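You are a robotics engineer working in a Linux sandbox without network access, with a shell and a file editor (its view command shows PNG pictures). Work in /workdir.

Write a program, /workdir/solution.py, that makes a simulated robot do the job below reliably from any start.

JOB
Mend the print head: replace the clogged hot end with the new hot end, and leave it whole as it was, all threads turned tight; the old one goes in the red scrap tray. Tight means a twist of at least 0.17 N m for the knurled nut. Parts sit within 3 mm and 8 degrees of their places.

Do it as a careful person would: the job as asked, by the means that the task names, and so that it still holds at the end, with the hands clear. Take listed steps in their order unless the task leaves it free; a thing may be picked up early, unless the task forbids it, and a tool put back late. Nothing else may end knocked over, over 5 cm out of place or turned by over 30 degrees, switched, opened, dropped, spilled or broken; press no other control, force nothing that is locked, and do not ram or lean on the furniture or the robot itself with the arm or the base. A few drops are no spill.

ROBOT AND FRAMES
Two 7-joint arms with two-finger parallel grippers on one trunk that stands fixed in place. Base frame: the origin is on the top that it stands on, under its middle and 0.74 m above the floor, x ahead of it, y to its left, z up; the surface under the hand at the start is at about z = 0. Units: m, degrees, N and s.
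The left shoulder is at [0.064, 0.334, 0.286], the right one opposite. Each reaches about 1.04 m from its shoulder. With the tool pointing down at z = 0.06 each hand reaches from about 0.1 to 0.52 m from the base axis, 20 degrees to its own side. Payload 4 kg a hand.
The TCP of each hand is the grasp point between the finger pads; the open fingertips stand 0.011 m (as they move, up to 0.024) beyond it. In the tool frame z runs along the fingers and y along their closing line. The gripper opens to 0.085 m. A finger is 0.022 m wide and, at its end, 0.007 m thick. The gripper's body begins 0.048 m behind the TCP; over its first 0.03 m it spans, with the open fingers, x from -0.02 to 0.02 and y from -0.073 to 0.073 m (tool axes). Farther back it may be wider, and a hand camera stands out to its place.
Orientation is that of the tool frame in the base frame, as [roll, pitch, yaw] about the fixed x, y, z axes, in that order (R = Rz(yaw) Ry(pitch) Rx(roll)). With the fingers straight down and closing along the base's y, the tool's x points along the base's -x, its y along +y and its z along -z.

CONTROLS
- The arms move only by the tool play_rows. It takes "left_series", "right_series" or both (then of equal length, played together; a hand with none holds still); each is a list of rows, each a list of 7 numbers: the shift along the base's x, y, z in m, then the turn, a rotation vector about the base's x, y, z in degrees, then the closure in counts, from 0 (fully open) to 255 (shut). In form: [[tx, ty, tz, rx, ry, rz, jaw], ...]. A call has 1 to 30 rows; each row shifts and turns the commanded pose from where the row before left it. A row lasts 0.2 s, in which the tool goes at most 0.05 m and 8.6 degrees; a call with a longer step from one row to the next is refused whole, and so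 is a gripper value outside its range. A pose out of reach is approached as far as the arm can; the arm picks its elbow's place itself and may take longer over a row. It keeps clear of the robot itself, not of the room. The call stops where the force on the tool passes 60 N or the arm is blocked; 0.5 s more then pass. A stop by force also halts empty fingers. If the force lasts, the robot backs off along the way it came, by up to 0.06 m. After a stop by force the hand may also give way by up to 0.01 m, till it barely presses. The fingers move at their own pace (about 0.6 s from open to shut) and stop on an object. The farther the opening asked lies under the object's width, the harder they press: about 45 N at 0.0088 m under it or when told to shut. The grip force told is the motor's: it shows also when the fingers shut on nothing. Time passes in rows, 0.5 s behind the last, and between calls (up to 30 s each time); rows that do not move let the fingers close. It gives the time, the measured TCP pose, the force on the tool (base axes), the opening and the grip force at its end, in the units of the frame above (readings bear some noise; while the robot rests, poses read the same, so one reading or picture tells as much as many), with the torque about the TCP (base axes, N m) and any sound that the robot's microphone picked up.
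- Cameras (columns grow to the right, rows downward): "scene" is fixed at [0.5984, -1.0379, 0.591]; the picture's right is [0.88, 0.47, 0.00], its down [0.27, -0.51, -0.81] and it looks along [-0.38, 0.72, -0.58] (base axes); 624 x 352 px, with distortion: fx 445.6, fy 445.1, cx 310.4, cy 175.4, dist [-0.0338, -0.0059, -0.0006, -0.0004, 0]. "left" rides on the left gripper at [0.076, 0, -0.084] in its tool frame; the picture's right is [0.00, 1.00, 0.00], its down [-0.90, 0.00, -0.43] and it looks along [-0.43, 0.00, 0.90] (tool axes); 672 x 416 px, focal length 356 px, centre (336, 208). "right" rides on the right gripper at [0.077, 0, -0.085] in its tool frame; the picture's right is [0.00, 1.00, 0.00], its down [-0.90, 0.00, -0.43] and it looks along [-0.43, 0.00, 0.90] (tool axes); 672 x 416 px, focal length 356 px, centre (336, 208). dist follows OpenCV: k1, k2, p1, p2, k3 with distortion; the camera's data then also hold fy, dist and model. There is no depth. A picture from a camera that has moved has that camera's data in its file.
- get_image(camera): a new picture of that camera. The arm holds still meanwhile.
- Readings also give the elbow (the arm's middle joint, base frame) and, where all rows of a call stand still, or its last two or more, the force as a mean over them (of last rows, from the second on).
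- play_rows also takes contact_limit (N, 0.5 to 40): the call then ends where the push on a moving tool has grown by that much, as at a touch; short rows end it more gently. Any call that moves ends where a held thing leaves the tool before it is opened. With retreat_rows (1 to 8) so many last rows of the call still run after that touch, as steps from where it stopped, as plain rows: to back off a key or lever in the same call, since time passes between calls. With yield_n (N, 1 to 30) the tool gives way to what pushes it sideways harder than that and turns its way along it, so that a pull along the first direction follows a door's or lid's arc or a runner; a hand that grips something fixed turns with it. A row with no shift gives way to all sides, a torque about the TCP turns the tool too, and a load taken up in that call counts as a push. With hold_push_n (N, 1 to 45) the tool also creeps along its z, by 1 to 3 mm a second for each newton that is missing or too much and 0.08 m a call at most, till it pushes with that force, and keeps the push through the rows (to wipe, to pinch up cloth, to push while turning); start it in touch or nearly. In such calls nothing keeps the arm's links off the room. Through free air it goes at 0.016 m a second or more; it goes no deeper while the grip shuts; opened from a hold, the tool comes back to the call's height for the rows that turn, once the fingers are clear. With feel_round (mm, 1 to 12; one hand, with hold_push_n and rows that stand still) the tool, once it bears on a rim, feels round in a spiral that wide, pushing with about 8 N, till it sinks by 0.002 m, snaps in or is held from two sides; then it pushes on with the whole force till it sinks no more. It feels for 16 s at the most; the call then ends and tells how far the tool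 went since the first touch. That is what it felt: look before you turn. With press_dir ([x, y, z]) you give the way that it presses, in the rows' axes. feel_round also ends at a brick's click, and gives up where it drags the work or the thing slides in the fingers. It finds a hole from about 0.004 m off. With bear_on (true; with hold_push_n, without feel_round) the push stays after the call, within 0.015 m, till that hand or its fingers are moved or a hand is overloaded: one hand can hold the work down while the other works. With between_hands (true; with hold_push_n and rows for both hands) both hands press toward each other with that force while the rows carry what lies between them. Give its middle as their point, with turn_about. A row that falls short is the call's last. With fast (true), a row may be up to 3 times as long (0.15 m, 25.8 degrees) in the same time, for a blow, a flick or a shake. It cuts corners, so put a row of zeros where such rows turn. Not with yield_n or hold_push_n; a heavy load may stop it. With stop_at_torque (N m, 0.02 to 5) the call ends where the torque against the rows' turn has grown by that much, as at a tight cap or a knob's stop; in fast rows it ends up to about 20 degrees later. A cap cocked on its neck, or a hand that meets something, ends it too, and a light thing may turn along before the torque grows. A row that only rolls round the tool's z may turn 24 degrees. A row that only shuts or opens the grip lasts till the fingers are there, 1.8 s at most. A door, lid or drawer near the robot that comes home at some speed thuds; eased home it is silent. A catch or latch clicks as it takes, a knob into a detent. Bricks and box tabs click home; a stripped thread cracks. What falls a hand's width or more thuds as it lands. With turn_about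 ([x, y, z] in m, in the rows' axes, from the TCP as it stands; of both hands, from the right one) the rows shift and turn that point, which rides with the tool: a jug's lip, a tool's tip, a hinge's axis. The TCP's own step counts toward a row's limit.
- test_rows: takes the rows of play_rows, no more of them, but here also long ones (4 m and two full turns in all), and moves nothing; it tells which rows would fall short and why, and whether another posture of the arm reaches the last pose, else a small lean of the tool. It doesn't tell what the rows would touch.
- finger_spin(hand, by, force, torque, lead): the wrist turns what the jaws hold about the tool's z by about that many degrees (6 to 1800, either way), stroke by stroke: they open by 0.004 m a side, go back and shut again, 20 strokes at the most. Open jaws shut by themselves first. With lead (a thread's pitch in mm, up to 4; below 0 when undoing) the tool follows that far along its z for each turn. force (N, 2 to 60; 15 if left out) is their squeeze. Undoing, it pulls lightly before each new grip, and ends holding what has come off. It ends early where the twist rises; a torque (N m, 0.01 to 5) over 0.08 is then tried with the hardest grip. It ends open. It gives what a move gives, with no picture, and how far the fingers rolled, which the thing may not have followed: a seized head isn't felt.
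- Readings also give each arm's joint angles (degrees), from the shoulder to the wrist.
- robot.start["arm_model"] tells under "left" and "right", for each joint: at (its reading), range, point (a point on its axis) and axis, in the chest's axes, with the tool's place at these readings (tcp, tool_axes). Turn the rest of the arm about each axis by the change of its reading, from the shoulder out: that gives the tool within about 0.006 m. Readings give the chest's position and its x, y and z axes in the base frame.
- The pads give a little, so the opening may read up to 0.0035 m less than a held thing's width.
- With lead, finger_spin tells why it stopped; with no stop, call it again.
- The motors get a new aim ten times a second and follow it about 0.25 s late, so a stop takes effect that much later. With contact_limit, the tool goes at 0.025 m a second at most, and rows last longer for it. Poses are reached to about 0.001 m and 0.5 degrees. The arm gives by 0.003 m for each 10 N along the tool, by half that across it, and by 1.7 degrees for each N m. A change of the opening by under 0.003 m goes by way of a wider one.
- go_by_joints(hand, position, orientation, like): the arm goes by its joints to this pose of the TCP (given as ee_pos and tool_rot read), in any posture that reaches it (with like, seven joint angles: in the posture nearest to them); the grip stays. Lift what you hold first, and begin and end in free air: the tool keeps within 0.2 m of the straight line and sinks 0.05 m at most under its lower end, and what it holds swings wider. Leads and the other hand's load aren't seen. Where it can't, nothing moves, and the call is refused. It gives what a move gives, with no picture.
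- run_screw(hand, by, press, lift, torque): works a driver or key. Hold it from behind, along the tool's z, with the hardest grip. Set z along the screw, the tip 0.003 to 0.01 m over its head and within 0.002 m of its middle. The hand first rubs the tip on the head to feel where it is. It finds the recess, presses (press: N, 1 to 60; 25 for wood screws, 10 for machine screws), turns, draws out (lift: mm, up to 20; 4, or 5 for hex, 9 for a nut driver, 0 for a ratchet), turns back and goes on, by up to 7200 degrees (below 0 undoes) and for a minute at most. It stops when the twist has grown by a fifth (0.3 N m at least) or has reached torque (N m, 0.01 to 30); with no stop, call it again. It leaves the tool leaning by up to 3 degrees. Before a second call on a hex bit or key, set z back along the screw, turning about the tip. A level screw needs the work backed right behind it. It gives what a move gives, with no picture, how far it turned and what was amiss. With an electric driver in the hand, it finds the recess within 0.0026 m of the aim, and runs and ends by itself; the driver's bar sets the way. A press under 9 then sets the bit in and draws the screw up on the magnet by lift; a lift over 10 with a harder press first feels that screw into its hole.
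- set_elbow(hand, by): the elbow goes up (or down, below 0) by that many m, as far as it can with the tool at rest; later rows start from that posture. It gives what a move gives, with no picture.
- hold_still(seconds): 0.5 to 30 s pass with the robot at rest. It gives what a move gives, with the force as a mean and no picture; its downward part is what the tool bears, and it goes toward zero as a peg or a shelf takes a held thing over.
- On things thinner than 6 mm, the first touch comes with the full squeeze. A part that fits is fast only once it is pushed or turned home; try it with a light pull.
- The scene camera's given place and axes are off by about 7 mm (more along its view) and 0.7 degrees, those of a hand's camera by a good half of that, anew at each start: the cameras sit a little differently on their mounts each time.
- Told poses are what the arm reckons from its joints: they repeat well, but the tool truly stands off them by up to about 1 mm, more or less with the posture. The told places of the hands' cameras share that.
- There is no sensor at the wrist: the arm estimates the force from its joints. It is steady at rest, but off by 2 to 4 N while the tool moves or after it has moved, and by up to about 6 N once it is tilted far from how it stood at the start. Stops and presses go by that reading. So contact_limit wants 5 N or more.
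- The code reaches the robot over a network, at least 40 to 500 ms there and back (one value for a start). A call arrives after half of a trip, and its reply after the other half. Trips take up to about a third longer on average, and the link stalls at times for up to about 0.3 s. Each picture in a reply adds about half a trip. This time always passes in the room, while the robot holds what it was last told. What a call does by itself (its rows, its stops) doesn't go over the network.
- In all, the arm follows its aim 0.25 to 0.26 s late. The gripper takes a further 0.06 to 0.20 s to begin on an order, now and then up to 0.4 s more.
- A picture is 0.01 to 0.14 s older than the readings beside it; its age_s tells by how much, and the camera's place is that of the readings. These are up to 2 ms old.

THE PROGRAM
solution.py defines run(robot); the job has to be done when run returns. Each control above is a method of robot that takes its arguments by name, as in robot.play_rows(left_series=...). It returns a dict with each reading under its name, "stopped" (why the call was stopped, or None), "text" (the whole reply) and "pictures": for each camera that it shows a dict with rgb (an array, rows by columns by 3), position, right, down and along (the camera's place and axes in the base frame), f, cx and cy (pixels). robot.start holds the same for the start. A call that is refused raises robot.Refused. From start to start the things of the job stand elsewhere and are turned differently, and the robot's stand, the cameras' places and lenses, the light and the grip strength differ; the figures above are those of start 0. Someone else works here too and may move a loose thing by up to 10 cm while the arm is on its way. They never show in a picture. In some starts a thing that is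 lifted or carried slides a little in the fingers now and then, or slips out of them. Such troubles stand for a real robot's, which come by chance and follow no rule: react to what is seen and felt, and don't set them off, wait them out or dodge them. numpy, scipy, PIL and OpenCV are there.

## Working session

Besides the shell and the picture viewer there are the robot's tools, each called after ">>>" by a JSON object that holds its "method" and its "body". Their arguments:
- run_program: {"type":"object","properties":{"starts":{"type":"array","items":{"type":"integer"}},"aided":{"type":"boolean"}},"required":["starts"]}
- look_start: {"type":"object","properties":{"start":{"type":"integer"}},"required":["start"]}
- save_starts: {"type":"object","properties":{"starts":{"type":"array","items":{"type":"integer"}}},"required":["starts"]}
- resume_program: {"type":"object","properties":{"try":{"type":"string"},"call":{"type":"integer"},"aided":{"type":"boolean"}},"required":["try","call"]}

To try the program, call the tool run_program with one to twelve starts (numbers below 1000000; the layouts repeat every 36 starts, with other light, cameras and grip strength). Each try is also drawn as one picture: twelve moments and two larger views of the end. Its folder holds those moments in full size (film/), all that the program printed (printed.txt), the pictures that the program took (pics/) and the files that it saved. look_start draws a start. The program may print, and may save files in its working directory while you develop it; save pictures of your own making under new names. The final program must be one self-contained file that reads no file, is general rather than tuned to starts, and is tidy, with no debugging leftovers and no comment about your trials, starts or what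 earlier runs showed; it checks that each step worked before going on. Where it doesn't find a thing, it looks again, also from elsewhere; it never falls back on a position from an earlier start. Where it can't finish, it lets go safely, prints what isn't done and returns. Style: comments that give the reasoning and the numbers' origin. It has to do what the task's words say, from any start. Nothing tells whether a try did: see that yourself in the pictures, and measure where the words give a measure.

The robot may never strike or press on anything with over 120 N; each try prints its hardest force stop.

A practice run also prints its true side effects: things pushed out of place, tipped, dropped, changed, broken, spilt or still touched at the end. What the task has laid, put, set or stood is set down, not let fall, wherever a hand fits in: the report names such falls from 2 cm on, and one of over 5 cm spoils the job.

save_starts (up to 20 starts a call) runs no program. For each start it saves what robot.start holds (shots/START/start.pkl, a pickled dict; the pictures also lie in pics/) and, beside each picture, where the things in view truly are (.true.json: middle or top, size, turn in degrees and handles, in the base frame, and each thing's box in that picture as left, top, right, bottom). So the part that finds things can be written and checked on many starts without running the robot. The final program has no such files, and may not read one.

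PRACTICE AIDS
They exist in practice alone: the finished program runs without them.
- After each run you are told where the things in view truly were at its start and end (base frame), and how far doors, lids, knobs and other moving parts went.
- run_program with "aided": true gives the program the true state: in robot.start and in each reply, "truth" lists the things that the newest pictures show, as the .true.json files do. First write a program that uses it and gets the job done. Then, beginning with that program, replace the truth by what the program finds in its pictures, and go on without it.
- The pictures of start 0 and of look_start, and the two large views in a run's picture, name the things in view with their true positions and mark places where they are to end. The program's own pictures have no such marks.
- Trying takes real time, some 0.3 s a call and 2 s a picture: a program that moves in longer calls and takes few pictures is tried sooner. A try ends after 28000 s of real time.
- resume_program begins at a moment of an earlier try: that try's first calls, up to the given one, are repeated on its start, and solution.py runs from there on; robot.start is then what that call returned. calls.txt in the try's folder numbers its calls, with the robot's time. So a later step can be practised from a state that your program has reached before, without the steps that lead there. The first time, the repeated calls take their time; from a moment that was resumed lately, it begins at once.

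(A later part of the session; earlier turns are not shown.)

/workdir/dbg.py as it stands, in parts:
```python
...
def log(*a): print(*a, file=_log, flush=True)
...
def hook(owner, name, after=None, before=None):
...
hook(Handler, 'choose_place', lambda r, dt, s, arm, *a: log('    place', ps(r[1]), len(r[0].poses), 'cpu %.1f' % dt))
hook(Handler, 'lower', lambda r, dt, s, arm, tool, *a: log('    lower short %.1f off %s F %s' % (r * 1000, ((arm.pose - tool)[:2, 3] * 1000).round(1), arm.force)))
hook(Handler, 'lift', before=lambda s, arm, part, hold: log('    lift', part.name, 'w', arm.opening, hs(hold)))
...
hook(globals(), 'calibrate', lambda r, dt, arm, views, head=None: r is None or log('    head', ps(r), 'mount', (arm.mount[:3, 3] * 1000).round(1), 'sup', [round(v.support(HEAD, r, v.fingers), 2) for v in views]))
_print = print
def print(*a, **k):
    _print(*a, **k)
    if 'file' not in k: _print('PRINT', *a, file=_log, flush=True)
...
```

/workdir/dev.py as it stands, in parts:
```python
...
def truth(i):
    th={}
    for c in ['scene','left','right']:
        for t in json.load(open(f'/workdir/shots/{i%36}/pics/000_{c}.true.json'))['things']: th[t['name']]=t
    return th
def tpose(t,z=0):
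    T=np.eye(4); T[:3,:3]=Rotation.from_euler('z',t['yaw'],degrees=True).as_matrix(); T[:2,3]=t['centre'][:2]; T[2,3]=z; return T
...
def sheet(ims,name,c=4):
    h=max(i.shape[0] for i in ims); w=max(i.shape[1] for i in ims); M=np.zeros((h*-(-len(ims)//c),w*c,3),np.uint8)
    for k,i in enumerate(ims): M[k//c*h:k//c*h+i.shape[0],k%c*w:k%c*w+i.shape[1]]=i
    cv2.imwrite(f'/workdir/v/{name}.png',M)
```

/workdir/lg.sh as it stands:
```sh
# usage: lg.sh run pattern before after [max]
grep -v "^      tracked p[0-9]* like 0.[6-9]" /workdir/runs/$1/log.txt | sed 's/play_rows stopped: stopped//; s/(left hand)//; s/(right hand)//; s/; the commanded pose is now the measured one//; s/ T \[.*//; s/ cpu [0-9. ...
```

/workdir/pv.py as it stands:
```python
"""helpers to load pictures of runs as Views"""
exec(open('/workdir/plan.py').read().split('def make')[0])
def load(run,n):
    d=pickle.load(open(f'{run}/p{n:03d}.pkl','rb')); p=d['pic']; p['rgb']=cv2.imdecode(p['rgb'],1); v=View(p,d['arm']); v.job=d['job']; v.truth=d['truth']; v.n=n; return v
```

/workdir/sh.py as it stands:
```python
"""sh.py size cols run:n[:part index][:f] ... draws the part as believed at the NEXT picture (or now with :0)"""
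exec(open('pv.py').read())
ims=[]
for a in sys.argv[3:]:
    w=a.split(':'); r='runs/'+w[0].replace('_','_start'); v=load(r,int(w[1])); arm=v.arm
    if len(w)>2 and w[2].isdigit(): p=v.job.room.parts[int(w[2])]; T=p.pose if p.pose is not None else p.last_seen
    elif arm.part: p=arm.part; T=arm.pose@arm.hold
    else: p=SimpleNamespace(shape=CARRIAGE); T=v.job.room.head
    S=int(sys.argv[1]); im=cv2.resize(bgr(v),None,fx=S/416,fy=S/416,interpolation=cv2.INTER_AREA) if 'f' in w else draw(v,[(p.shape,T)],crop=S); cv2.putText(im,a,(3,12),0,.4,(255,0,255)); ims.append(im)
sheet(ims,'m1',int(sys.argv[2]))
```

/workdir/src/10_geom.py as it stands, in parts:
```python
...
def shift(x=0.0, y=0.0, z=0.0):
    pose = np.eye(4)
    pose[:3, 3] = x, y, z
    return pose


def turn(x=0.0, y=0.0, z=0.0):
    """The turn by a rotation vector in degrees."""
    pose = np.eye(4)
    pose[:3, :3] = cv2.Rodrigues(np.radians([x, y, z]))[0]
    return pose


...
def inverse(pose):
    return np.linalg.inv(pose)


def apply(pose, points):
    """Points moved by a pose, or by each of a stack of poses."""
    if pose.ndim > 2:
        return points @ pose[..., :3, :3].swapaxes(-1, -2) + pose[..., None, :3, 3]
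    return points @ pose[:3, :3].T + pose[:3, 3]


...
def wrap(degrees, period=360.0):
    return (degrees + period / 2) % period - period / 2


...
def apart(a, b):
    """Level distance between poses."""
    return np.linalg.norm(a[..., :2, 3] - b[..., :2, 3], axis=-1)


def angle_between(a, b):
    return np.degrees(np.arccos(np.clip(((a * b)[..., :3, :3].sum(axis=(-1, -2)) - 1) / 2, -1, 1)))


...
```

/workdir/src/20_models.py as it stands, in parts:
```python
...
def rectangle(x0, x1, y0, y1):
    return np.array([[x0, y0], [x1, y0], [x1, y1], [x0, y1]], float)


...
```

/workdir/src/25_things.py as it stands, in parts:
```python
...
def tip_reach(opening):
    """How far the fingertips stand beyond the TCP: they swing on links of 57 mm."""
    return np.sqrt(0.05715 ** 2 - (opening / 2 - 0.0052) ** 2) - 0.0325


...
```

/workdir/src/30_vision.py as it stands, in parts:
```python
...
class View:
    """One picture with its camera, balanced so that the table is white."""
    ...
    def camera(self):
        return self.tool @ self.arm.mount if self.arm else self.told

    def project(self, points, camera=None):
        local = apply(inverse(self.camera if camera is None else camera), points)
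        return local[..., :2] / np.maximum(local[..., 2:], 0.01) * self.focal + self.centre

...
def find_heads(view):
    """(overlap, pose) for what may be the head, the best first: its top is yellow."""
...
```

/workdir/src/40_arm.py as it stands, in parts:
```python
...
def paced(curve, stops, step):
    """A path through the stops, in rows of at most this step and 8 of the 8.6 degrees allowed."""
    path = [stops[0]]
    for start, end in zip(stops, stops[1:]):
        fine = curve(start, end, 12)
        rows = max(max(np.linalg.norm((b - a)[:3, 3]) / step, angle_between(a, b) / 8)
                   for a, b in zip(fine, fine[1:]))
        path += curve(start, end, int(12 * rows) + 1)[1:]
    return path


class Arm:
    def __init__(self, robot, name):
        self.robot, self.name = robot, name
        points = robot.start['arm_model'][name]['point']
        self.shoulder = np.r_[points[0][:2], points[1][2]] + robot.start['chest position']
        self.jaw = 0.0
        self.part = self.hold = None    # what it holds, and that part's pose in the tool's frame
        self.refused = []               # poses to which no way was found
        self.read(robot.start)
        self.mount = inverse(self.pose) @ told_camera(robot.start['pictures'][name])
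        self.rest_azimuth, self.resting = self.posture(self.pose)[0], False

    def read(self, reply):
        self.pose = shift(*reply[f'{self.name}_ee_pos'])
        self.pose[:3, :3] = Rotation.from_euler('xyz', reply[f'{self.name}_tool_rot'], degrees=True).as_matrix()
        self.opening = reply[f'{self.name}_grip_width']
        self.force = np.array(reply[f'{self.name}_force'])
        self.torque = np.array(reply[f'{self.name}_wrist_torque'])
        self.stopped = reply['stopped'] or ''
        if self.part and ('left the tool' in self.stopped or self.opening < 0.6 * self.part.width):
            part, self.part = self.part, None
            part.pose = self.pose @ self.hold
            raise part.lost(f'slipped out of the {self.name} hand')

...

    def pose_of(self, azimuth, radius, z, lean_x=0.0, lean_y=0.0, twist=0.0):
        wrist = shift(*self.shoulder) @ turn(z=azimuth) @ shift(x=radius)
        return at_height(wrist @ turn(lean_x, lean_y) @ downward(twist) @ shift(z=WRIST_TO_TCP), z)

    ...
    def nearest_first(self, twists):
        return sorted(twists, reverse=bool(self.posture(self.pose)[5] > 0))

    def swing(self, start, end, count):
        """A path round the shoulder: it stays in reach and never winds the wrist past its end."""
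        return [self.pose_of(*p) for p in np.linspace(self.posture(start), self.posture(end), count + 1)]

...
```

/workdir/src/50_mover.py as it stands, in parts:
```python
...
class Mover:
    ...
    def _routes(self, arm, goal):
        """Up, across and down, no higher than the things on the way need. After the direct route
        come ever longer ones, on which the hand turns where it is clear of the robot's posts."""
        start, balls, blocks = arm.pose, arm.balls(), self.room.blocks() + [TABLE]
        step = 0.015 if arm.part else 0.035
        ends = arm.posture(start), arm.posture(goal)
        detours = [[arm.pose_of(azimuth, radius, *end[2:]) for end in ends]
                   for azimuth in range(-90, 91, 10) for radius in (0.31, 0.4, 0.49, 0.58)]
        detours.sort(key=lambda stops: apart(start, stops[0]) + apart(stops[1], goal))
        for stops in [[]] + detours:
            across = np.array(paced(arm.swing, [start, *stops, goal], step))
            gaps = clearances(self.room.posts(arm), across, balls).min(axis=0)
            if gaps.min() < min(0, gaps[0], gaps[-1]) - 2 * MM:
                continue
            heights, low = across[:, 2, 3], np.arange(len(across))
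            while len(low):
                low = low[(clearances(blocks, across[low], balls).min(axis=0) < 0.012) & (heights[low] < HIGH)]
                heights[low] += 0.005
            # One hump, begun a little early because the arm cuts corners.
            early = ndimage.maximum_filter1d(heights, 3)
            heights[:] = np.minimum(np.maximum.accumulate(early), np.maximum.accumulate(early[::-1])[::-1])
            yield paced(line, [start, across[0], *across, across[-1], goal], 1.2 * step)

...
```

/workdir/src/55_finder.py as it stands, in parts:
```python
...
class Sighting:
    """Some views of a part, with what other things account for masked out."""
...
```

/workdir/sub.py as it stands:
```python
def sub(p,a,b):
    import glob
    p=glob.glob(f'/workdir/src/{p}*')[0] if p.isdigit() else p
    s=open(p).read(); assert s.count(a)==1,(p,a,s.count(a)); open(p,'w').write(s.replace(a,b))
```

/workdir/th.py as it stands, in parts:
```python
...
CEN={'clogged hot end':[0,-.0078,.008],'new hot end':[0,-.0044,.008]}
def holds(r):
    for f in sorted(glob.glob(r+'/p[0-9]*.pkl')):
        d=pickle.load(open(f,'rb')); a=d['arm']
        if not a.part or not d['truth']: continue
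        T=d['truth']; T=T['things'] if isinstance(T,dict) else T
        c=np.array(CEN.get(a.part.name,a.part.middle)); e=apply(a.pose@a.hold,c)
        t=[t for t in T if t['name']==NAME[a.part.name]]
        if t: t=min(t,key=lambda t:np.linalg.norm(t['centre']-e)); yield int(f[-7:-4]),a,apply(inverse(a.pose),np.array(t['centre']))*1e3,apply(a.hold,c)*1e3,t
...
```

```bash
cd /workdir && python3 - <<'EOF'
from sub import sub
sub('25','rectangle(-10.85, 10.85, y','rectangle(-11, 11, y')
EOF
cat > h2.py <<'EOF'
exec(open('th.py').read())
import collections
data=pickle.load(open('v/holds.pkl','rb'))
res=collections.defaultdict(list)
def lean(H): R=H@turn(x=180); return np.degrees(np.arctan2(R[0,2],R[2,2]))
for r,n,nom,tr,t in data:
    v=load(r,n); a=v.arm; p=a.part; c=np.array(CEN.get(p.name,p.middle))
    S=Sighting(v.job.room,p,[v]); pivot=v.tool@shift(z=tip_reach(a.opening)-0.005); out=[*(apply(nom,c)*1e3-tr)[[0,2]]]
    for k,sp in enumerate(([1,0.2,0.2,0.2,0.3,0.2],[2,.2,2,.3,3,.3])):
        l,T=(S.tracked if k else S.fitted)(v.tool@nom,sp,pivot); H=inverse(v.tool)@T
        out+=[l*100,*(apply(H,c)*1e3-tr)[[0,2]],wrap(lean(H)-lean(nom))]
    d=v.project(apply(T,p.points))-v.project(apply(v.tool@nom,p.points))
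    out+=[np.linalg.norm(d,axis=1).mean()]
    res[(p.name[-3:] if 'hot' not in p.name else p.name)+str(v.job.done>8)].append(out)
    if out[-1]>4.5: print(r,n,p.name,np.array(out))
for k,v in res.items():
    v=np.array(v); print(k,len(v)); print('  med',np.median(v,0)); print('  sd ',v.std(0))
EOF
time python3 h2.py; python3 sh.py 300 4 016_50:58 016_68:30 016_44:31 016_66:26 016_38:31 016_62:16 016_44:32 016_50:100
```

```text
runs/016_start44 10 second nut [-0.4 -3.2 71.4  1.4 -3.1 -0.  76.5  0.8 -1.6  0.6  4.9]
runs/016_start44 11 second nut [ 0.5 -2.7 70.7  2.3 -2.6 -0.  79.3  1.6 -1.3  3.8  4.6]
runs/016_start44 31 clogged hot end [ 6.1 -5.5 51.3  6.1 -5.5  0.  64.9 -2.3  3.9  8.4 11.8]
runs/016_start44 32 clogged hot end [ 6.  -5.1 53.2  6.2 -5.1  0.  66.4  7.6 -8.3 15.4 14.6]
runs/016_start52 10 second nut [ 0.7 -2.5 70.9  2.3 -2.4 -0.  75.6  1.5 -0.5  1.2  4.7]
runs/016_start52 11 second nut [ 1.4 -3.2 73.8  3.  -3.2 -0.  81.   2.5 -1.8  6.3  4.6]
runs/016_start66 27 clogged hot end [ 0.5  0.6 61.1  1.6  0.6  0.  66.   0.  -2.9  5.6  4.9]
runs/016_start68 10 second nut [-0.3 -2.9 69.7  1.2 -2.8 -0.  74.1  0.3 -1.   0.7  4.6]
runs/016_start68 30 new hot end [ 1.4  1.8 61.   1.   1.8  0.1 82.4 -0.5  0.4  0.7  6.4]
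runs/016_start68 31 new hot end [ 1.6  1.7 59.6  1.1  1.7  0.1 82.5 -0.4  0.4  0.4  6.6]
nutFalse 50
  med [ 0.1 -1.4 74.6  0.7 -1.3 -0.  78.   0.5 -0.8  0.4  2.4]
  sd  [0.6 1.3 2.7 1.  1.3 0.  1.8 0.9 1.1 2.6 1.4]
ardFalse 18
  med [-0.   0.6 89.  -0.3  0.4 -0.  90.4 -0.2  0.2  0.   0.9]
  sd  [0.7 0.6 2.  0.5 0.5 0.1 1.9 0.4 0.5 0.4 0.8]
fanFalse 18
  med [ 0.1 -0.1 84.9 -0.  -0.1  0.1 85.5  0.1 -0.2  0.1  0.5]
  sd  [0.9 0.5 3.6 0.6 0.4 0.1 3.4 0.6 0.4 0.2 1.2]
ampFalse 18
  med [-0.1  0.  85.4 -0.5  0.2  0.2 86.7 -0.6  0.3  0.2  1.1]
  sd  [0.6 0.5 4.2 0.7 0.4 0.1 1.9 0.6 0.5 0.3 0.8]
clogged hot endTrue 31
  med [-0.3  0.2 71.5 -0.3  0.2  0.  71.8  0.  -0.4  0.4  1.1]
  sd  [1.8 1.4 6.8 1.8 1.4 0.1 3.5 1.5 1.7 3.1 3.1]
new hot endTrue 115
  med [ 0.1 -0.3 82.3  0.1 -0.3 -0.  84.3  0.8 -1.3  0.5  1.1]
  sd  [0.6 0.7 4.8 0.6 0.7 0.1 2.  0.8 1.  0.7 1. ]
ampTrue 12
  med [ 0.2  0.4 84.5 -0.4  0.4  0.2 86.  -0.2  0.4  0.3  1.3]
  sd  [0.5 0.5 2.2 0.6 0.4 0.1 1.7 0.6 0.4 0.3 0.7]
fanTrue 12
  med [-0.3  0.1 82.5 -0.4  0.   0.1 84.1 -0.1 -0.2  0.3  0.6]
  sd  [0.5 0.5 2.9 0.5 0.5 0.1 2.8 0.5 0.4 0.2 0.4]
ardTrue 11
  med [ 0.4 -0.2 89.7 -0.  -0.1  0.2 90.9 -0.2  0.2  0.3  1. ]
  sd  [0.5 0.2 2.6 0.5 0.2 0.1 1.9 0.5 0.3 0.4 0.3]
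nutTrue 34
  med [ 0.6  0.3 76.6  0.   0.3 -0.  80.7  0.  -0.  -0.1  1.7]
  sd  [0.7 0.6 2.1 0.6 0.6 0.  1.9 1.2 1.1 3.  0.6]
real	0m24.578s
user	0m24.679s
sys	0m0.192s
```

View /workdir/v/m1.png

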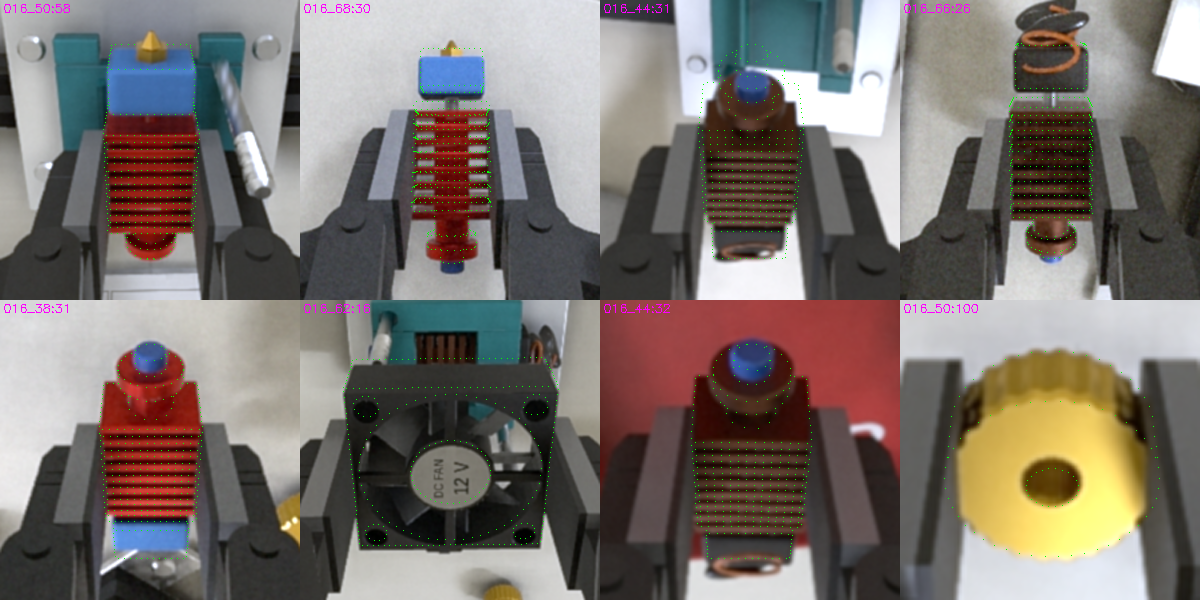

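```bash
cd /workdir && ./lg.sh 016_start38 "slipped" 4 14 1; echo ------; ./lg.sh 016_start39 "missed" 5 8 1; echo -----; grep -n "examine" runs/016*/log.txt | cut -c1-200 | head -30; echo; ./lg.sh 016_start44 "cannot get" 2 0 4; python3 - <<'EOF'
import pickle,numpy as np
s=pickle.load(open('/workdir/shots/0/start.pkl','rb'))
for n in ('left','right'):
    m=s['arm_model'][n]; print(n, np.round(m['axis'][6],2), np.round(m['tool_axes'],2).tolist(), m['range'], m['at'], np.round(np.subtract(m['tcp'],m['point'][6]),3))
EOF
```

```text
PRINT Trying again: the new hot end did not go in.
grip new hot end left [-73.36   0.46   0.03  -0.     0.   -76.64] to [261.8, -278.6, 36.0] y-45.0 t0.0
check new hot end [194.2, -114.4, 0.0] y-59.7 t0.0 | seat [-163.8, 68.4, -36.0] y-14.8 t0.0
lift new hot end w 0.0221 [0.0, -0.0, 29.37] lean 0.0 roll -0.0
PRINT Trying again: the new hot end slipped out of the left hand.
#413 t1008 play_rows stopped in row 1 : the held thing left the tool [0.1946, -0.1164, 0.0561] w 0.0 F [0.1, 1.3, -0.9]
PRINT Trying again: the left arm was stopped: stopped in row 1 : the held thing left the tool.
examine p46 new hot end [ 0.193 -0.101  0.008] True [192.4, -101.4, 0.0] y-69.3 t0.0
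grip new hot end left [-72.93   0.45   0.03   0.    -0.   -86.37] to [261.8, -278.6, 36.0] y-45.0 t0.0
check new hot end [192.8, -101.2, 0.0] y-69.3 t0.0 | seat [-174.1, 76.7, -36.0] y-24.4 t0.0
lift new hot end w 0.0221 [0.0, -0.0, 29.37] lean 0.0 roll -0.0
hold new hot end [0.8, -0.01, 28.12] lean 0.5 roll -0.0
place [261.8, -278.6, 36.0] y-45.0 t0.0 1
hold new hot end [1.72, -0.03, 27.06] lean 1.4 roll -0.0
homed False [-1.1 -0.2  0.5]
#459 t1076 play_rows stopped in row 8 : touch [0.2623, -0.2787, 0.0656] w 0.0221 F [-1.5, -0.8, -0.5]
lower short 2.5 off [-0.2 -0.9] F [-1.5 -0.8 -0.5]
hold new hot end [2.25, -0.03, 26.46] lean 1.7 roll -0.0
homed False [-0.5 -1.8  0.4]
------
lower short 0.0 off [-0.3 -0.5] F [0.9 0.5 1.7]
STEP 8 find_old call 186 t 698
STEP 9 scrap_old call 190 t 703
grip clogged hot end left [-71.66   0.64   0.07   0.     0.   -62.89] to [261.7, -144.5, 0.0] y0.0 t0.0
check clogged hot end [261.9, -278.5, 35.7] y-45.0 t0.0 | seat None
PRINT Trying again: the clogged hot end was missed by the fingers.
examine p25 clogged hot end [ 0.27  -0.293  0.008] True [268.7, -285.0, 52.5] y-103.8 t82.6
PRINT Trying again: no hand can take the clogged hot end where it lies.
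PRINT Trying again: no hand can take the clogged hot end where it lies.
PRINT Trying again: no hand can take the clogged hot end where it lies.
PRINT Trying again: no hand can take the clogged hot end where it lies.
PRINT Trying again: no hand can take the clogged hot end where it lies.
PRINT Given up: no hand can take the clogged hot end where it lies. Not done: scrap the clogged hot end; fit the new hot end; fit the clamp; fit the fan; fit the fan guard; screw on the first nut; screw on the 
STEP 9 withdraw call 226 t 756
-----
runs/016_start38/log.txt:176:    examine p46 new hot end [ 0.193 -0.101  0.008] True [192.4, -101.4, 0.0] y-69.3 t0.0 cpu 3.3
runs/016_start38/log.txt:285:    examine p74 fan guard [ 0.281 -0.301  0.005] True [262.8, -277.4, 65.3] y134.6 t135.4 cpu 2.0
runs/016_start39/log.txt:80:    examine p25 clogged hot end [ 0.27  -0.293  0.008] True [268.7, -285.0, 52.5] y-103.8 t82.6 cpu 3.0
runs/016_start44/log.txt:86:    examine p28 clogged hot end [ 0.265 -0.291  0.008] True [264.0, -274.1, 41.7] y-49.4 t9.9 cpu 3.1
runs/016_start44/log.txt:120:    examine p38 new hot end [ 0.118 -0.267  0.011] True [116.4, -267.5, -0.0] y31.5 t0.0 cpu 3.5
runs/016_start52/log.txt:96:    examine p29 new hot end [ 0.177 -0.298  0.011] True [176.8, -298.7, -0.0] y-70.5 t0.0 cpu 3.2
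runs/016_start52/log.txt:100:    examine p33 new hot end [ 0.177 -0.298  0.011] True [176.6, -298.5, -1.6] y-70.5 t0.9 cpu 3.4
runs/016_start52/log.txt:104:    examine p37 new hot end [ 0.177 -0.298  0.011] True [176.9, -298.5, -0.0] y-70.3 t0.0 cpu 3.2
runs/016_start52/log.txt:108:    examine p41 new hot end [ 0.178 -0.299  0.011] True [176.7, -298.4, -0.0] y-70.2 t0.0 cpu 3.0
runs/016_start52/log.txt:112:    examine p45 new hot end [ 0.178 -0.299  0.011] True [176.9, -298.5, -0.0] y-70.3 t0.0 cpu 3.1
runs/016_start52/log.txt:116:    examine p49 new hot end [ 0.178 -0.299  0.011] True [176.9, -298.7, -0.0] y-70.4 t0.0 cpu 3.1
runs/016_start68/log.txt:181:    examine p51 first nut [ 0.32  -0.172  0.007] True [317.9, -171.4, 0.0] y173.1 t0.0 cpu 1.4

#214 t743 play_rows stopped in row 11 : the held thing left the tool [0.2622, -0.2786, 0.0978] w 0.0 F [-0.3, 1.6, 0.9]
PRINT Trying again: the clogged hot end slipped out of the left hand.
PRINT Trying again: the left hand cannot get to [ 0.281 -0.284  0.108].
PRINT Trying again: the left hand cannot get to [ 0.243 -0.22   0.34 ].
PRINT Trying again: the left hand cannot get to [ 0.278 -0.276  0.108].
PRINT Trying again: the left hand cannot get to [ 0.243 -0.22   0.34 ].
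left [ 0. -0. -1.] [[-1.0, 0.0, -0.0], [0.0, 1.0, -0.0], [0.0, -0.0, -1.0]] [[-175.0, 175.0], [-126.0, 126.0], [-175.0, 175.0], [2.0, 145.0], [-175.0, 175.0], [-117.0, 117.0], [-175.0, 175.0]] [41.51, 50.72, -0.08, 29.76, 0.09, 99.41, 138.58] [ 0.    -0.    -0.142]
right [0. 0. 1.] [[-1.0, -0.0, 0.0], [-0.0, 1.0, -0.0], [-0.0, -0.0, -1.0]] [[-175.0, 175.0], [-126.0, 126.0], [-175.0, 175.0], [2.0, 145.0], [-175.0, 175.0], [-117.0, 117.0], [-175.0, 175.0]] [1.12, 6.14, 34.61, 86.79, -3.43, 88.15, -146.47] [-0.    -0.    -0.142]
```

```bash
cd /workdir && cp -r src src_bak2 && python3 - <<'EOF'
from sub import sub
# --- twist unwrapping
sub('40','''    path = [stops[0]]
    for start, end in zip(stops, stops[1:]):''','''    path = []
    for start, end in zip(stops, stops[1:]):''')
sub('40','''        path += curve(start, end, int(12 * rows) + 1)[1:]''','''        path[-1:] = curve(start, end, int(12 * rows) + 1)''')
sub('40','''        points = robot.start['arm_model'][name]['point']
        self.shoulder = np.r_[points[0][:2], points[1][2]] + robot.start['chest position']
''','''        model = robot.start['arm_model'][name]
        self.shoulder = np.r_[model['point'][0][:2], model['point'][1][2]] + robot.start['chest position']
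        self.sense = -np.dot(model['axis'][6], model['tool_axes'][2])    # the arms are mirror images
''')
sub('40','''        self.force = np.array(reply[f'{self.name}_force'])
        self.torque = np.array(reply[f'{self.name}_wrist_torque'])
''','''        self.wound = self.sense * reply[f'{self.name}_joint angles'][6]
''')
sub('40','''    def pose_of(self, azimuth''','''    def present_posture(self):
        """Spinning a nut can leave the twist beyond half a turn; joint 7 tells on which side."""
        posture = self.posture(self.pose)
        return np.r_[posture[:5], self.wound + wrap(posture[5] - self.wound)]

    def pose_of(self, azimuth''')
sub('40','''reverse=bool(self.posture(self.pose)[5] > 0))''','''reverse=bool(self.wound > 0))''')
sub('40','''        """A path round the shoulder: it stays in reach and never winds the wrist past its end."""
        return [self.pose_of(*p) for p in np.linspace(self.posture(start), self.posture(end), count + 1)]''',
'''        """A path between two postures: it stays in reach and never winds the wrist past its end."""
        return [self.pose_of(*posture) for posture in np.linspace(start, end, count + 1)]''')
sub('50','''        ends = arm.posture(start), arm.posture(goal)
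        detours = [[arm.pose_of(azimuth, radius, *end[2:]) for end in ends]
                   for azimuth in range(-90, 91, 10) for radius in (0.31, 0.4, 0.49, 0.58)]
        detours.sort(key=lambda stops: apart(start, stops[0]) + apart(stops[1], goal))
        for stops in [[]] + detours:
            across = np.array(paced(arm.swing, [start, *stops, goal], step))''','''        first, last = arm.present_posture(), arm.posture(goal)
        detours = [[np.r_[azimuth, radius, end[2:5], np.clip(end[5], -150, 150)] for end in (first, last)]
                   for azimuth in range(-90, 91, 10) for radius in (0.31, 0.4, 0.49, 0.58)]
        detours.sort(key=lambda stops: apart(start, arm.pose_of(*stops[0])) + apart(arm.pose_of(*stops[1]), goal))
        for stops in [[]] + detours:
            across = np.array(paced(arm.swing, [first, *stops, last], step))''')
EOF
python3 - <<'EOF'
s=open('/workdir/dbg.py').read()
s=s.replace("""'    lower short %.1f off %s F %s' % (r * 1000, ((arm.pose - tool)[:2, 3] * 1000).round(1), arm.force)""","""'    lower short %.1f off %s' % (r * 1000, ((arm.pose - tool)[:2, 3] * 1000).round(1))""")
s=s.replace("_print = print\n","""def _played(r, dt, arm, path, **k):
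    d, a = np.linalg.norm((arm.pose - path[-1])[:3, 3]), angle_between(arm.pose, path[-1])
    if not r and (d > 0.003 or a > 2): log('      OFF after play #%d' % SPY.n, arm.name, ((arm.pose - path[-1])[:3, 3] * 1000).round(1), '%.1f deg' % a, len(path), SPY.last[arm.name + '_joint angles'], SPY.last[arm.name + '_force'])
hook(Arm, 'play', _played)
hook(Arm, 'open_to', lambda r, dt, arm, o: o or log('    shut #%d' % SPY.n, arm.opening, SPY.last[arm.name + '_grip_force']))
_print = print
""")
open('/workdir/dbg.py','w').write(s)
EOF
grep -n "" runs/016_start39/calls.txt | sed -n '192,206p' | cut -c1-200; grep -n "" runs/016_start44/calls.txt | sed -n '214,262p' | cut -c1-100
```

```text
192:192 706.9 s play_rows
193:193 708.2 s hold_still
194:194 708.5 s get_image
195:195 709.2 s test_rows
196:196 711.0 s play_rows
197:197 712.3 s hold_still
198:198 713.3 s play_rows
199:199 714.7 s hold_still
200:200 715.7 s play_rows
201:201 717.0 s hold_still
202:202 718.1 s play_rows
203:203 719.4 s hold_still
204:204 723.4 s play_rows
205:205 724.9 s hold_still
206:206 725.9 s play_rows
214:214 743.3 s play_rows
215:215 743.7 s test_rows
216:216 747.3 s play_rows
217:217 748.5 s hold_still
218:218 748.9 s get_image
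219:219 749.7 s test_rows
220:220 753.4 s play_rows
221:221 753.7 s test_rows
222:222 757.3 s play_rows
223:223 757.6 s test_rows
224:224 759.5 s play_rows
225:225 760.8 s hold_still
226:226 761.1 s get_image
227:227 762.0 s test_rows
228:228 765.0 s play_rows
229:229 766.4 s hold_still
230:230 766.7 s get_image
231:231 767.2 s test_rows
232:232 772.6 s play_rows
233:233 773.0 s test_rows
234:234 776.6 s play_rows
235:235 777.0 s test_rows
236:236 778.8 s play_rows
237:237 780.1 s hold_still
238:238 780.4 s get_image
239:239 781.2 s test_rows
240:240 788.0 s play_rows
241:241 789.4 s play_rows
242:242 790.7 s hold_still
243:243 791.1 s get_image
244:244 791.6 s test_rows
245:245 797.9 s play_rows
246:246 799.2 s hold_still
247:247 799.5 s get_image
248:248 803.0 s test_rows
249:249 807.6 s play_rows
250:250 807.9 s test_rows
251:251 814.0 s play_rows
252:252 815.3 s hold_still
253:253 815.6 s get_image
254:254 816.2 s test_rows
255:255 818.4 s play_rows
256:256 819.7 s hold_still
257:257 820.8 s play_rows
258:258 822.1 s hold_still
259:259 823.1 s play_rows
260:260 824.4 s hold_still
261:261 825.4 s play_rows
262:262 826.7 s hold_still
```

```bash
cd /workdir && cat > solution.py <<'EOF'
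def run(robot):
    print(robot.start['text'][:1500])
    r=robot.hold_still(seconds=0.5); print({k:r[k] for k in r if k.startswith('left')})
    raise SystemExit
EOF
```

```text
(no output)
```

>>> {"method": "resume_program", "body": {"try": "016_start39", "call": 206}}

```text
start 39: the program ran to its end; ended at 727 s after 1 calls; force stops 0; side effects: none; picture: runs/017_start39/film.png
truly, at the start (base frame, m): hot end middle [0.163, -0.293, 0.008], turned -6.0 degrees; hot end clamp middle [0.262, -0.279, 0.047], turned -45.0 degrees; head fan middle [0.262, -0.279, 0.065], turned -45.0 degrees; fan guard middle [0.262, -0.279, 0.077], turned -45.0 degrees; knurled nut middle [0.29, -0.279, 0.089], turned -45.0 degrees; knurled nut middle [0.233, -0.279, 0.089], turned -45.0 degrees; clogged hot end middle [0.256, -0.284, 0.044], turned -45.0 degrees; red scrap tray top [0.495, -0.512, 0.004], turned -45.0 degrees; print head leaflet middle [0.442, -0.144, 0.133], turned -61.0 degrees; scrap tray middle [0.495, -0.512, 0.011], turned -45.0 degrees
truly, at the end (base frame, m): hot end middle [0.163, -0.293, 0.008], turned -6.0 degrees; head fan middle [0.19, -0.026, 0.008], turned -60.0 degrees; fan guard middle [0.136, -0.099, 0.005], turned -30.0 degrees; knurled nut middle [0.119, -0.172, 0.007], turned 41.0 degrees; knurled nut middle [0.208, -0.116, 0.007], turned -93.0 degrees; clogged hot end middle [0.256, -0.284, 0.044], turned -45.0 degrees; red scrap tray top [0.495, -0.512, 0.004], turned -45.0 degrees; print head leaflet middle [0.442, -0.144, 0.133], turned -61.0 degrees; scrap tray middle [0.495, -0.512, 0.011], turned -45.0 degrees
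time: 725.9
left_ee_pos: [0.2615, -0.2783, 0.0648]
left_tool_rot: [180.0, 0.4, -135.0]
left_force: [2.3, 0.6, -0.9]
left_wrist_torque: [-0.23, 0.12, -0.02]
left_grip_width: 0.0317
left_grip_force: 0.1
left_joint angles: [60.0, 61.8, -30.4, 56.3, 29.0, 68.6, 48.0]
left_elbow: [0.2503, 0.013, 0.4881]
right_ee_pos: [0.1242, -0.6943, 0.3399]
right_tool_rot: [-179.9, 0.2, -79.9]
right_force: [0.0, -0.7, 1.4]
right_wrist_torque: [0.13, 0.18, 0.04]
right_grip_width: 0.0851
right_grip_force: 0.0
right_joint angles: [-99.6, 9.6, -23.0, 90.7, 3.7, 80.6, -3.7]
right_elbow: [0.043, -0.396, 0.701]
left joints allow a turn about the tool's z of: [140.0, -260.0]
chest position: [-0.0001, 0.0, 0.2859]
chest axes: [[1.0, 0.0, 0.0], [0.0, 1.0, 0.0], [0.0, 0.0, 1.0]]
{'left_ee_pos': [0.2617, -0.2783, 0.0652], 'left_tool_rot': [180.0, 0.4, -135.0], 'left_force': [2.4, 0.5, -0.7], 'left_mean force': [2.2, 0.54, -0.82], 'left_wrist_torque': [-0.21, 0.18, -0.04], 'left_grip_width': 0.0317, 'left_grip_force': 0.1, 'left_joint angles': [60.0, 61.8, -30.4, 56.3, 29.0, 68.6, 48.0], 'left_elbow': [0.2503, 0.013, 0.4881]}
```

>>> {"method": "resume_program", "body": {"try": "016_start44", "call": 220}}

```text
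start 44: the program ran to its end; ended at 755 s after 1 calls; force stops 0; side effects: none; picture: runs/018_start44/film.png
truly, at the start (base frame, m): hot end middle [0.206, -0.328, 0.008], turned -80.0 degrees; hot end clamp middle [0.262, -0.279, 0.047], turned -45.0 degrees; head fan middle [0.262, -0.279, 0.065], turned -45.0 degrees; fan guard middle [0.262, -0.279, 0.077], turned -45.0 degrees; knurled nut middle [0.29, -0.279, 0.089], turned -45.0 degrees; knurled nut middle [0.233, -0.279, 0.089], turned -45.0 degrees; clogged hot end middle [0.256, -0.284, 0.044], turned -45.0 degrees; red scrap tray top [0.362, -0.506, 0.004], turned 11.0 degrees; print head leaflet middle [0.509, -0.098, 0.133], turned -49.0 degrees; scrap tray middle [0.362, -0.506, 0.011], turned 11.0 degrees
truly, at the end (base frame, m): hot end middle [0.206, -0.328, 0.008], turned -80.0 degrees; hot end clamp middle [0.155, -0.062, 0.011], turned -30.0 degrees; head fan middle [0.119, -0.153, 0.008], turned -30.0 degrees; knurled nut middle [0.334, -0.171, 0.007], turned 70.0 degrees; knurled nut middle [0.262, -0.171, 0.007], turned -83.0 degrees; clogged hot end middle [0.256, -0.284, 0.048], turned -45.0 degrees; red scrap tray top [0.362, -0.506, 0.004], turned 11.0 degrees; scrap tray middle [0.362, -0.506, 0.011], turned 11.0 degrees; print head leaflet middle [0.509, -0.098, 0.133], turned -49.0 degrees
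time: 753.4
left_ee_pos: [0.2805, -0.2843, 0.1157]
left_tool_rot: [-179.5, 0.0, -130.0]
left_force: [-1.5, 4.7, 12.9]
left_wrist_torque: [0.07, 0.1, 0.24]
left_grip_width: 0.0
left_grip_force: 31.7
left_joint angles: [59.8, 59.6, -29.8, 50.2, 26.6, 75.1, 46.9]
left_elbow: [0.247, 0.0209, 0.5019]
right_ee_pos: [0.1244, -0.6943, 0.3395]
right_tool_rot: [-179.9, -0.1, -80.1]
right_force: [0.1, -1.5, 0.6]
right_wrist_torque: [0.23, 0.06, -0.08]
right_grip_width: 0.0853
right_grip_force: 0.1
right_joint angles: [-103.0, 9.9, -27.4, 90.8, 4.5, 80.4, -4.9]
right_elbow: [0.038, -0.396, 0.701]
left joints allow a turn about the tool's z of: [140.0, -250.0]
chest position: [0.0002, -0.0, 0.2857]
chest axes: [[1.0, 0.0, 0.0001], [0.0, 1.0, -0.0001], [-0.0001, 0.0001, 1.0]]
{'left_ee_pos': [0.2805, -0.2843, 0.1157], 'left_tool_rot': [-179.5, 0.0, -129.9], 'left_force': [-1.6, 5.0, 13.3], 'left_mean force': [-1.54, 5.02, 13.31], 'left_wrist_torque': [0.04, 0.1, 0.23], 'left_grip_width': 0.0, 'left_grip_force': 32.4, 'left_joint angles': [59.8, 59.6, -29.7, 50.1, 26.6, 75.2, 46.9], 'left_elbow': [0.2469, 0.021, 0.5009]}
```

```bash
cd /workdir && sed -n '204,218p' runs/016_start39/calls.txt | tr '\n' ';'; cat > solution.py <<'EOF'
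def run(robot):
    print([l for l in robot.start['text'].split('\n') if not l.startswith(('right','chest'))])
    r=robot.hold_still(seconds=0.5); print({k:r[k] for k in r if k.startswith('left_g')})
EOF
```

```text
204 723.4 s play_rows;205 724.9 s hold_still;206 725.9 s play_rows;207 727.3 s hold_still;208 728.3 s play_rows;209 729.6 s hold_still;210 730.6 s play_rows;211 731.9 s hold_still;212 733.7 s play_rows;213 735.3 s play_rows;214 737.9 s play_rows;215 738.2 s test_rows;216 741.6 s play_rows;217 743.0 s hold_still;218 743.3 s get_image;
```

>>> {"method": "resume_program", "body": {"try": "016_start39", "call": 212, "aided": true}}

```text
start 39: the program ran to its end; ended at 735 s after 1 calls; force stops 0; side effects: none; picture: runs/019_start39/film.png
truly, at the start (base frame, m): hot end middle [0.163, -0.293, 0.008], turned -6.0 degrees; hot end clamp middle [0.262, -0.279, 0.047], turned -45.0 degrees; head fan middle [0.262, -0.279, 0.065], turned -45.0 degrees; fan guard middle [0.262, -0.279, 0.077], turned -45.0 degrees; knurled nut middle [0.29, -0.279, 0.089], turned -45.0 degrees; knurled nut middle [0.233, -0.279, 0.089], turned -45.0 degrees; clogged hot end middle [0.256, -0.284, 0.044], turned -45.0 degrees; red scrap tray top [0.495, -0.512, 0.004], turned -45.0 degrees; print head leaflet middle [0.442, -0.144, 0.133], turned -61.0 degrees; scrap tray middle [0.495, -0.512, 0.011], turned -45.0 degrees
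truly, at the end (base frame, m): hot end middle [0.163, -0.293, 0.008], turned -6.0 degrees; head fan middle [0.19, -0.026, 0.008], turned -60.0 degrees; fan guard middle [0.136, -0.099, 0.005], turned -30.0 degrees; knurled nut middle [0.119, -0.172, 0.007], turned 41.0 degrees; knurled nut middle [0.208, -0.116, 0.007], turned -93.0 degrees; clogged hot end middle [0.256, -0.284, 0.044], turned -45.0 degrees; red scrap tray top [0.495, -0.512, 0.004], turned -45.0 degrees; print head leaflet middle [0.442, -0.144, 0.133], turned -61.0 degrees; scrap tray middle [0.495, -0.512, 0.011], turned -45.0 degrees
['time: 733.7', 'left_ee_pos: [0.2618, -0.2784, 0.064]', 'left_tool_rot: [179.8, -0.1, -135.0]', 'left_force: [1.5, 2.0, 3.7]', 'left_mean force: [0.6, 1.73, 0.86]', 'left_wrist_torque: [0.59, 0.71, -0.34]', 'left_grip_width: 0.0272', 'left_grip_force: 39.0', 'left_joint angles: [59.6, 61.9, -30.7, 56.3, 28.7, 68.4, 48.4]', 'left_elbow: [0.2533, 0.0139, 0.4869]', "left joints allow a turn about the tool's z of: [140.0, -260.0]"]
{'left_grip_width': 0.0282, 'left_grip_force': 39.1}
```

```bash
cd /workdir && grep -n "STEP\|hold\|tracked" runs/016_start36/log.txt | sed -n '50,75p' | cut -c1-120; cat > t8.py <<'EOF'
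exec(open('pv.py').read())
ims=[]
for r,n in (('016_start36',22),('016_start36',23),('016_start44',27),('016_start44',28),('016_start52',29),('016_start52',28)):
    v=load('runs/'+r,n); uv=v.project(apply(v.job.room.head,np.array([0,0,.04]))).astype(int); im=bgr(v)
    x,y=np.clip(uv[0]-100,0,472),np.clip(uv[1]-100,0,216); ims.append(cv2.resize(im[y:y+200,x:x+200],None,fx=2.2,fy=2.2,interpolation=cv2.INTER_CUBIC))
sheet(ims,'m1',3)
EOF
python3 t8.py
```

```text
110:    hold new hot end [9.34, 0.02, 29.01] lean 30.0 roll 0.0
112:      tracked p31 like 0.87 (ov 0.91 sup 0.83) moved [ 0.3 -0.2  0.2] 0.0 deg
113:    hold new hot end [9.56, 0.02, 28.7] lean 30.1 roll 0.0
117:      tracked p32 like 0.84 (ov 0.89 sup 0.80) moved [ 0.1  2.1 -0. ] 0.1 deg
120:      tracked p33 like 0.81 (ov 0.92 sup 0.69) moved [-0.1  0.1 -0.1] 1.1 deg
121:    hold new hot end [-0.17, -0.01, 29.51] lean 1.1 roll 0.0
123:      tracked p34 like 0.85 (ov 0.91 sup 0.79) moved [0.2 0.2 0.4] 0.2 deg
124:    hold new hot end [0.09, -0.04, 29.14] lean 0.8 roll -0.0
128:      tracked p35 like 0.85 (ov 0.94 sup 0.77) moved [-0.3 -0.   0. ] 0.5 deg
130:STEP 11 fit clamp call 336 t 908 cpu 27
132:      tracked p36 like 0.84 (ov 0.85 sup 0.82) moved [ 0.4 -0.8 -0. ] 0.3 deg
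135:      tracked p37 like 0.85 (ov 0.87 sup 0.82) moved [-0.4  0.8 -0.7] 0.2 deg
136:    hold clamp [-0.85, -0.06, 25.42] lean -0.2 roll -0.0
138:      tracked p38 like 0.85 (ov 0.91 sup 0.79) moved [-0.3 -0.3  0.4] 0.8 deg
139:    hold clamp [-0.41, -0.05, 25.04] lean 0.6 roll -0.1
143:      tracked p39 like 0.90 (ov 0.94 sup 0.85) moved [-0.2  0.2 -0. ] 0.1 deg
145:STEP 12 fit fan call 365 t 959 cpu 28
147:      tracked p40 like 0.87 (ov 0.86 sup 0.89) moved [-0.3  0.  -0. ] 0.1 deg
151:      tracked p41 like 0.85 (ov 0.81 sup 0.89) moved [ 0.  -0.1  0.3] 0.7 deg
152:    hold fan [0.09, -0.06, 23.85] lean 0.6 roll -0.1
154:      tracked p42 like 0.86 (ov 0.84 sup 0.89) moved [ 0.  0. -0.] 0.2 deg
155:    hold fan [0.06, -0.06, 23.88] lean 0.5 roll -0.1
159:      tracked p43 like 0.88 (ov 0.92 sup 0.84) moved [ 0.2 -0.8  0. ] 0.4 deg
162:STEP 13 fit fan guard call 405 t 1016 cpu 28
164:      tracked p44 like 0.91 (ov 0.94 sup 0.87) moved [-0.3 -0.2 -0. ] 0.4 deg
167:      tracked p45 like 0.87 (ov 0.91 sup 0.83) moved [-0.8  0.5 -1. ] 0.1 deg
```

View /workdir/v/m1.png

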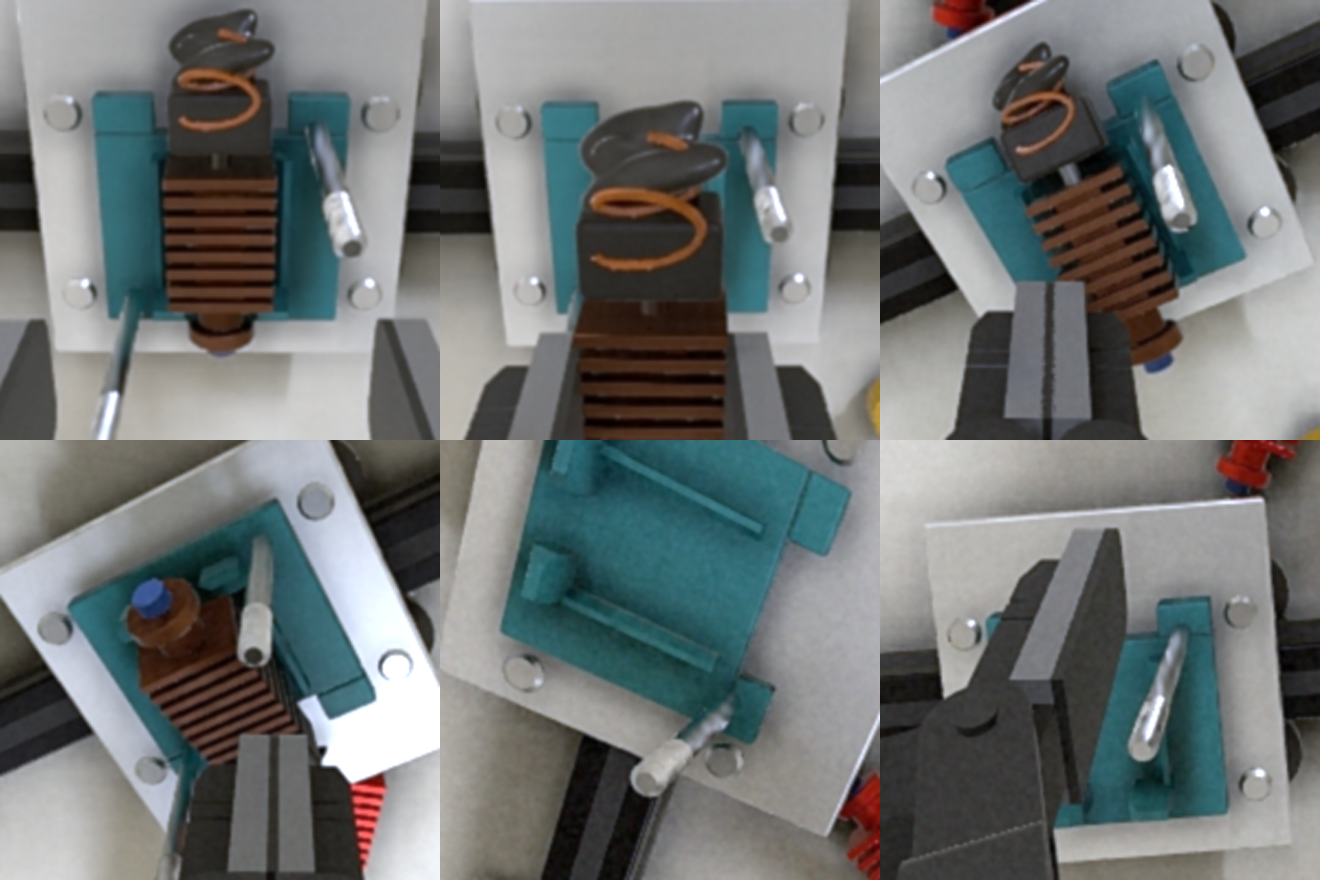

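```bash
cd /workdir && ./lg.sh 016_start69 "STEP 0" 0 12 1; python3 - <<'EOF'
exec(open('/workdir/pv.py').read())
for i in list(range(36)):
    s=pickle.load(open(f'shots/{i}/start.pkl','rb')); v=View(s['pictures']['scene']); h=find_heads(v)[:3]
    t=tpose(truth(i)['head fan'])
    if not h or apart(h[0][1],t)>0.04: print(i,[(round(o,2),p[:2,3].round(2)) for o,p in h], v.camera[:3,3].round(2))
EOF
```

```text
STEP 0 survey call 0 t 0
head [261.4, -279.4, -0.2] y135.7 t0.0 mount [ 77.8  -1.2 -83.1] sup [0.0, 0.59, 0.64, 0.0]
leaflet 0.68 [-158.6, -469.4, 0.0] y-88.0 t0.0
PRINT Trying again: the leaflet, which the hands must avoid, was not found.
head [261.1, -279.8, -0.4] y135.7 t0.0 mount [ 77.7  -1.1 -83.2] sup [0.0, 0.65, 0.55, 0.0]
leaflet 0.68 [-158.9, -469.8, 0.0] y-88.0 t0.0
PRINT Trying again: the leaflet, which the hands must avoid, was not found.
head [261.4, -279.6, -0.3] y135.8 t0.0 mount [ 77.8  -1.2 -83.1] sup [0.0, 0.56, 0.64, 0.0]
leaflet 0.68 [-157.4, -468.0, 0.0] y-88.0 t0.0
PRINT Trying again: the leaflet, which the hands must avoid, was not found.
head [261.5, -279.6, -0.4] y135.7 t0.0 mount [ 77.8  -1.1 -83.1] sup [0.0, 0.63, 0.55, 0.0]
leaflet 0.67 [-153.5, -479.6, 0.0] y-88.0 t0.0
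PRINT Trying again: the leaflet, which the hands must avoid, was not found.
1 [(0.63, array([ 0.25, -0.24])), (0.36, array([-0.05,  0.18])), (0.2, array([-0.12,  0.47]))] [ 0.71 -1.3   0.81]
```

```bash
cd /workdir && ls runs/016_start69/pics | head -5; python3 - <<'EOF'
exec(open('/workdir/pv.py').read())
import json
f='runs/016_start69/pics/000_scene'
if os.path.exists(f+'.json'): print(open(f+'.json').read()[:600])
EOF
```

```text
000_left.json
000_left.png
000_right.json
000_right.png
000_scene.json
{"position": [-0.3563, 0.0088, 0.4221], "right": [-0.5278, -0.8494, 0.0], "down": [-0.2645, 0.1644, -0.9503], "along": [0.8071, -0.5015, -0.3114], "f": 460.0, "cx": 310.4, "cy": 175.4, "fy": 459.5, "dist": [-0.0338, -0.0059, -0.0006, -0.0004, 0], "model": "radial", "age_s": 0.058}
```

>>> {"method": "save_starts", "body": {"starts": [69,37,73,105,109,141,145,177]}}

```text
shots/69: start.pkl, pics/000_scene.true.json, pics/000_right.true.json, pics/000_left.true.json
shots/37: start.pkl, pics/000_scene.true.json, pics/000_right.true.json, pics/000_left.true.json
shots/73: start.pkl, pics/000_scene.true.json, pics/000_right.true.json, pics/000_left.true.json
shots/105: start.pkl, pics/000_scene.true.json, pics/000_right.true.json, pics/000_left.true.json
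shots/109: start.pkl, pics/000_scene.true.json, pics/000_right.true.json, pics/000_left.true.json
shots/141: start.pkl, pics/000_scene.true.json, pics/000_right.true.json, pics/000_left.true.json
shots/145: start.pkl, pics/000_scene.true.json, pics/000_right.true.json, pics/000_left.true.json
shots/177: start.pkl, pics/000_scene.true.json, pics/000_right.true.json, pics/000_left.true.json
```

```bash
cd /workdir && python3 - <<'EOF'
exec(open('/workdir/pv.py').read())
ims=[]
for i in [69, 37, 73, 105, 109, 141, 145, 177]:
    s=pickle.load(open(f'shots/{i}/start.pkl','rb')); v=View(s['pictures']['scene']); h=find_heads(v)[:3]
    print(i,[(round(o,2),p[:2,3].round(2).tolist()) for o,p in h], v.camera[:3,3].round(2), s['left_ee_pos'], s['right_ee_pos']); ims.append(cv2.resize(bgr(v),None,fx=.6,fy=.6,interpolation=cv2.INTER_AREA))
sheet(ims[:6],'m1',3)
EOF
```

```text
69 [(0.66, [-0.17, -0.5]), (0.64, [0.27, -0.28]), (0.26, [0.23, -0.11])] [-0.36  0.01  0.42] [0.4579, -0.0439, 0.3861] [0.4249, -0.628, 0.2894]
37 [(0.67, [0.25, -0.29]), (0.12, [0.38, -0.17])] [ 0.64 -0.95  0.67] [0.4544, -0.0711, 0.3864] [0.3559, -0.5076, 0.3696]
73 [(0.6, [0.28, -0.28]), (0.17, [0.4, -0.15])] [ 0.12 -0.56  0.95] [0.4541, -0.0728, 0.3856] [0.424, -0.4877, 0.2973]
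105 [(0.64, [0.25, -0.26]), (0.18, [-0.11, 0.38]), (0.12, [-0.32, 0.15])] [ 0.38 -1.05  0.6 ] [0.5426, -0.004, 0.3077] [0.4091, -0.475, 0.3823]
109 [(0.62, [0.26, -0.28]), (0.35, [-0.02, 0.11]), (0.23, [-0.08, 0.38])] [ 0.53 -1.    0.7 ] [0.5433, -0.0005, 0.3106] [0.4209, -0.465, 0.3411]
141 [(0.66, [0.26, -0.27])] [ 0.31 -1.09  0.6 ] [0.4591, -0.0235, 0.3858] [0.4167, -0.6268, 0.2795]
145 [(0.61, [0.27, -0.29]), (0.25, [0.07, 0.04])] [ 0.85 -0.97  0.44] [0.4593, -0.0205, 0.386] [0.4136, -0.6292, 0.3279]
177 [(0.67, [0.25, -0.27]), (0.21, [-0.12, 0.4]), (0.17, [-0.27, 0.78])] [ 0.37 -1.06  0.64] [0.459, -0.0261, 0.361] [0.3309, -0.4964, 0.3711]
```

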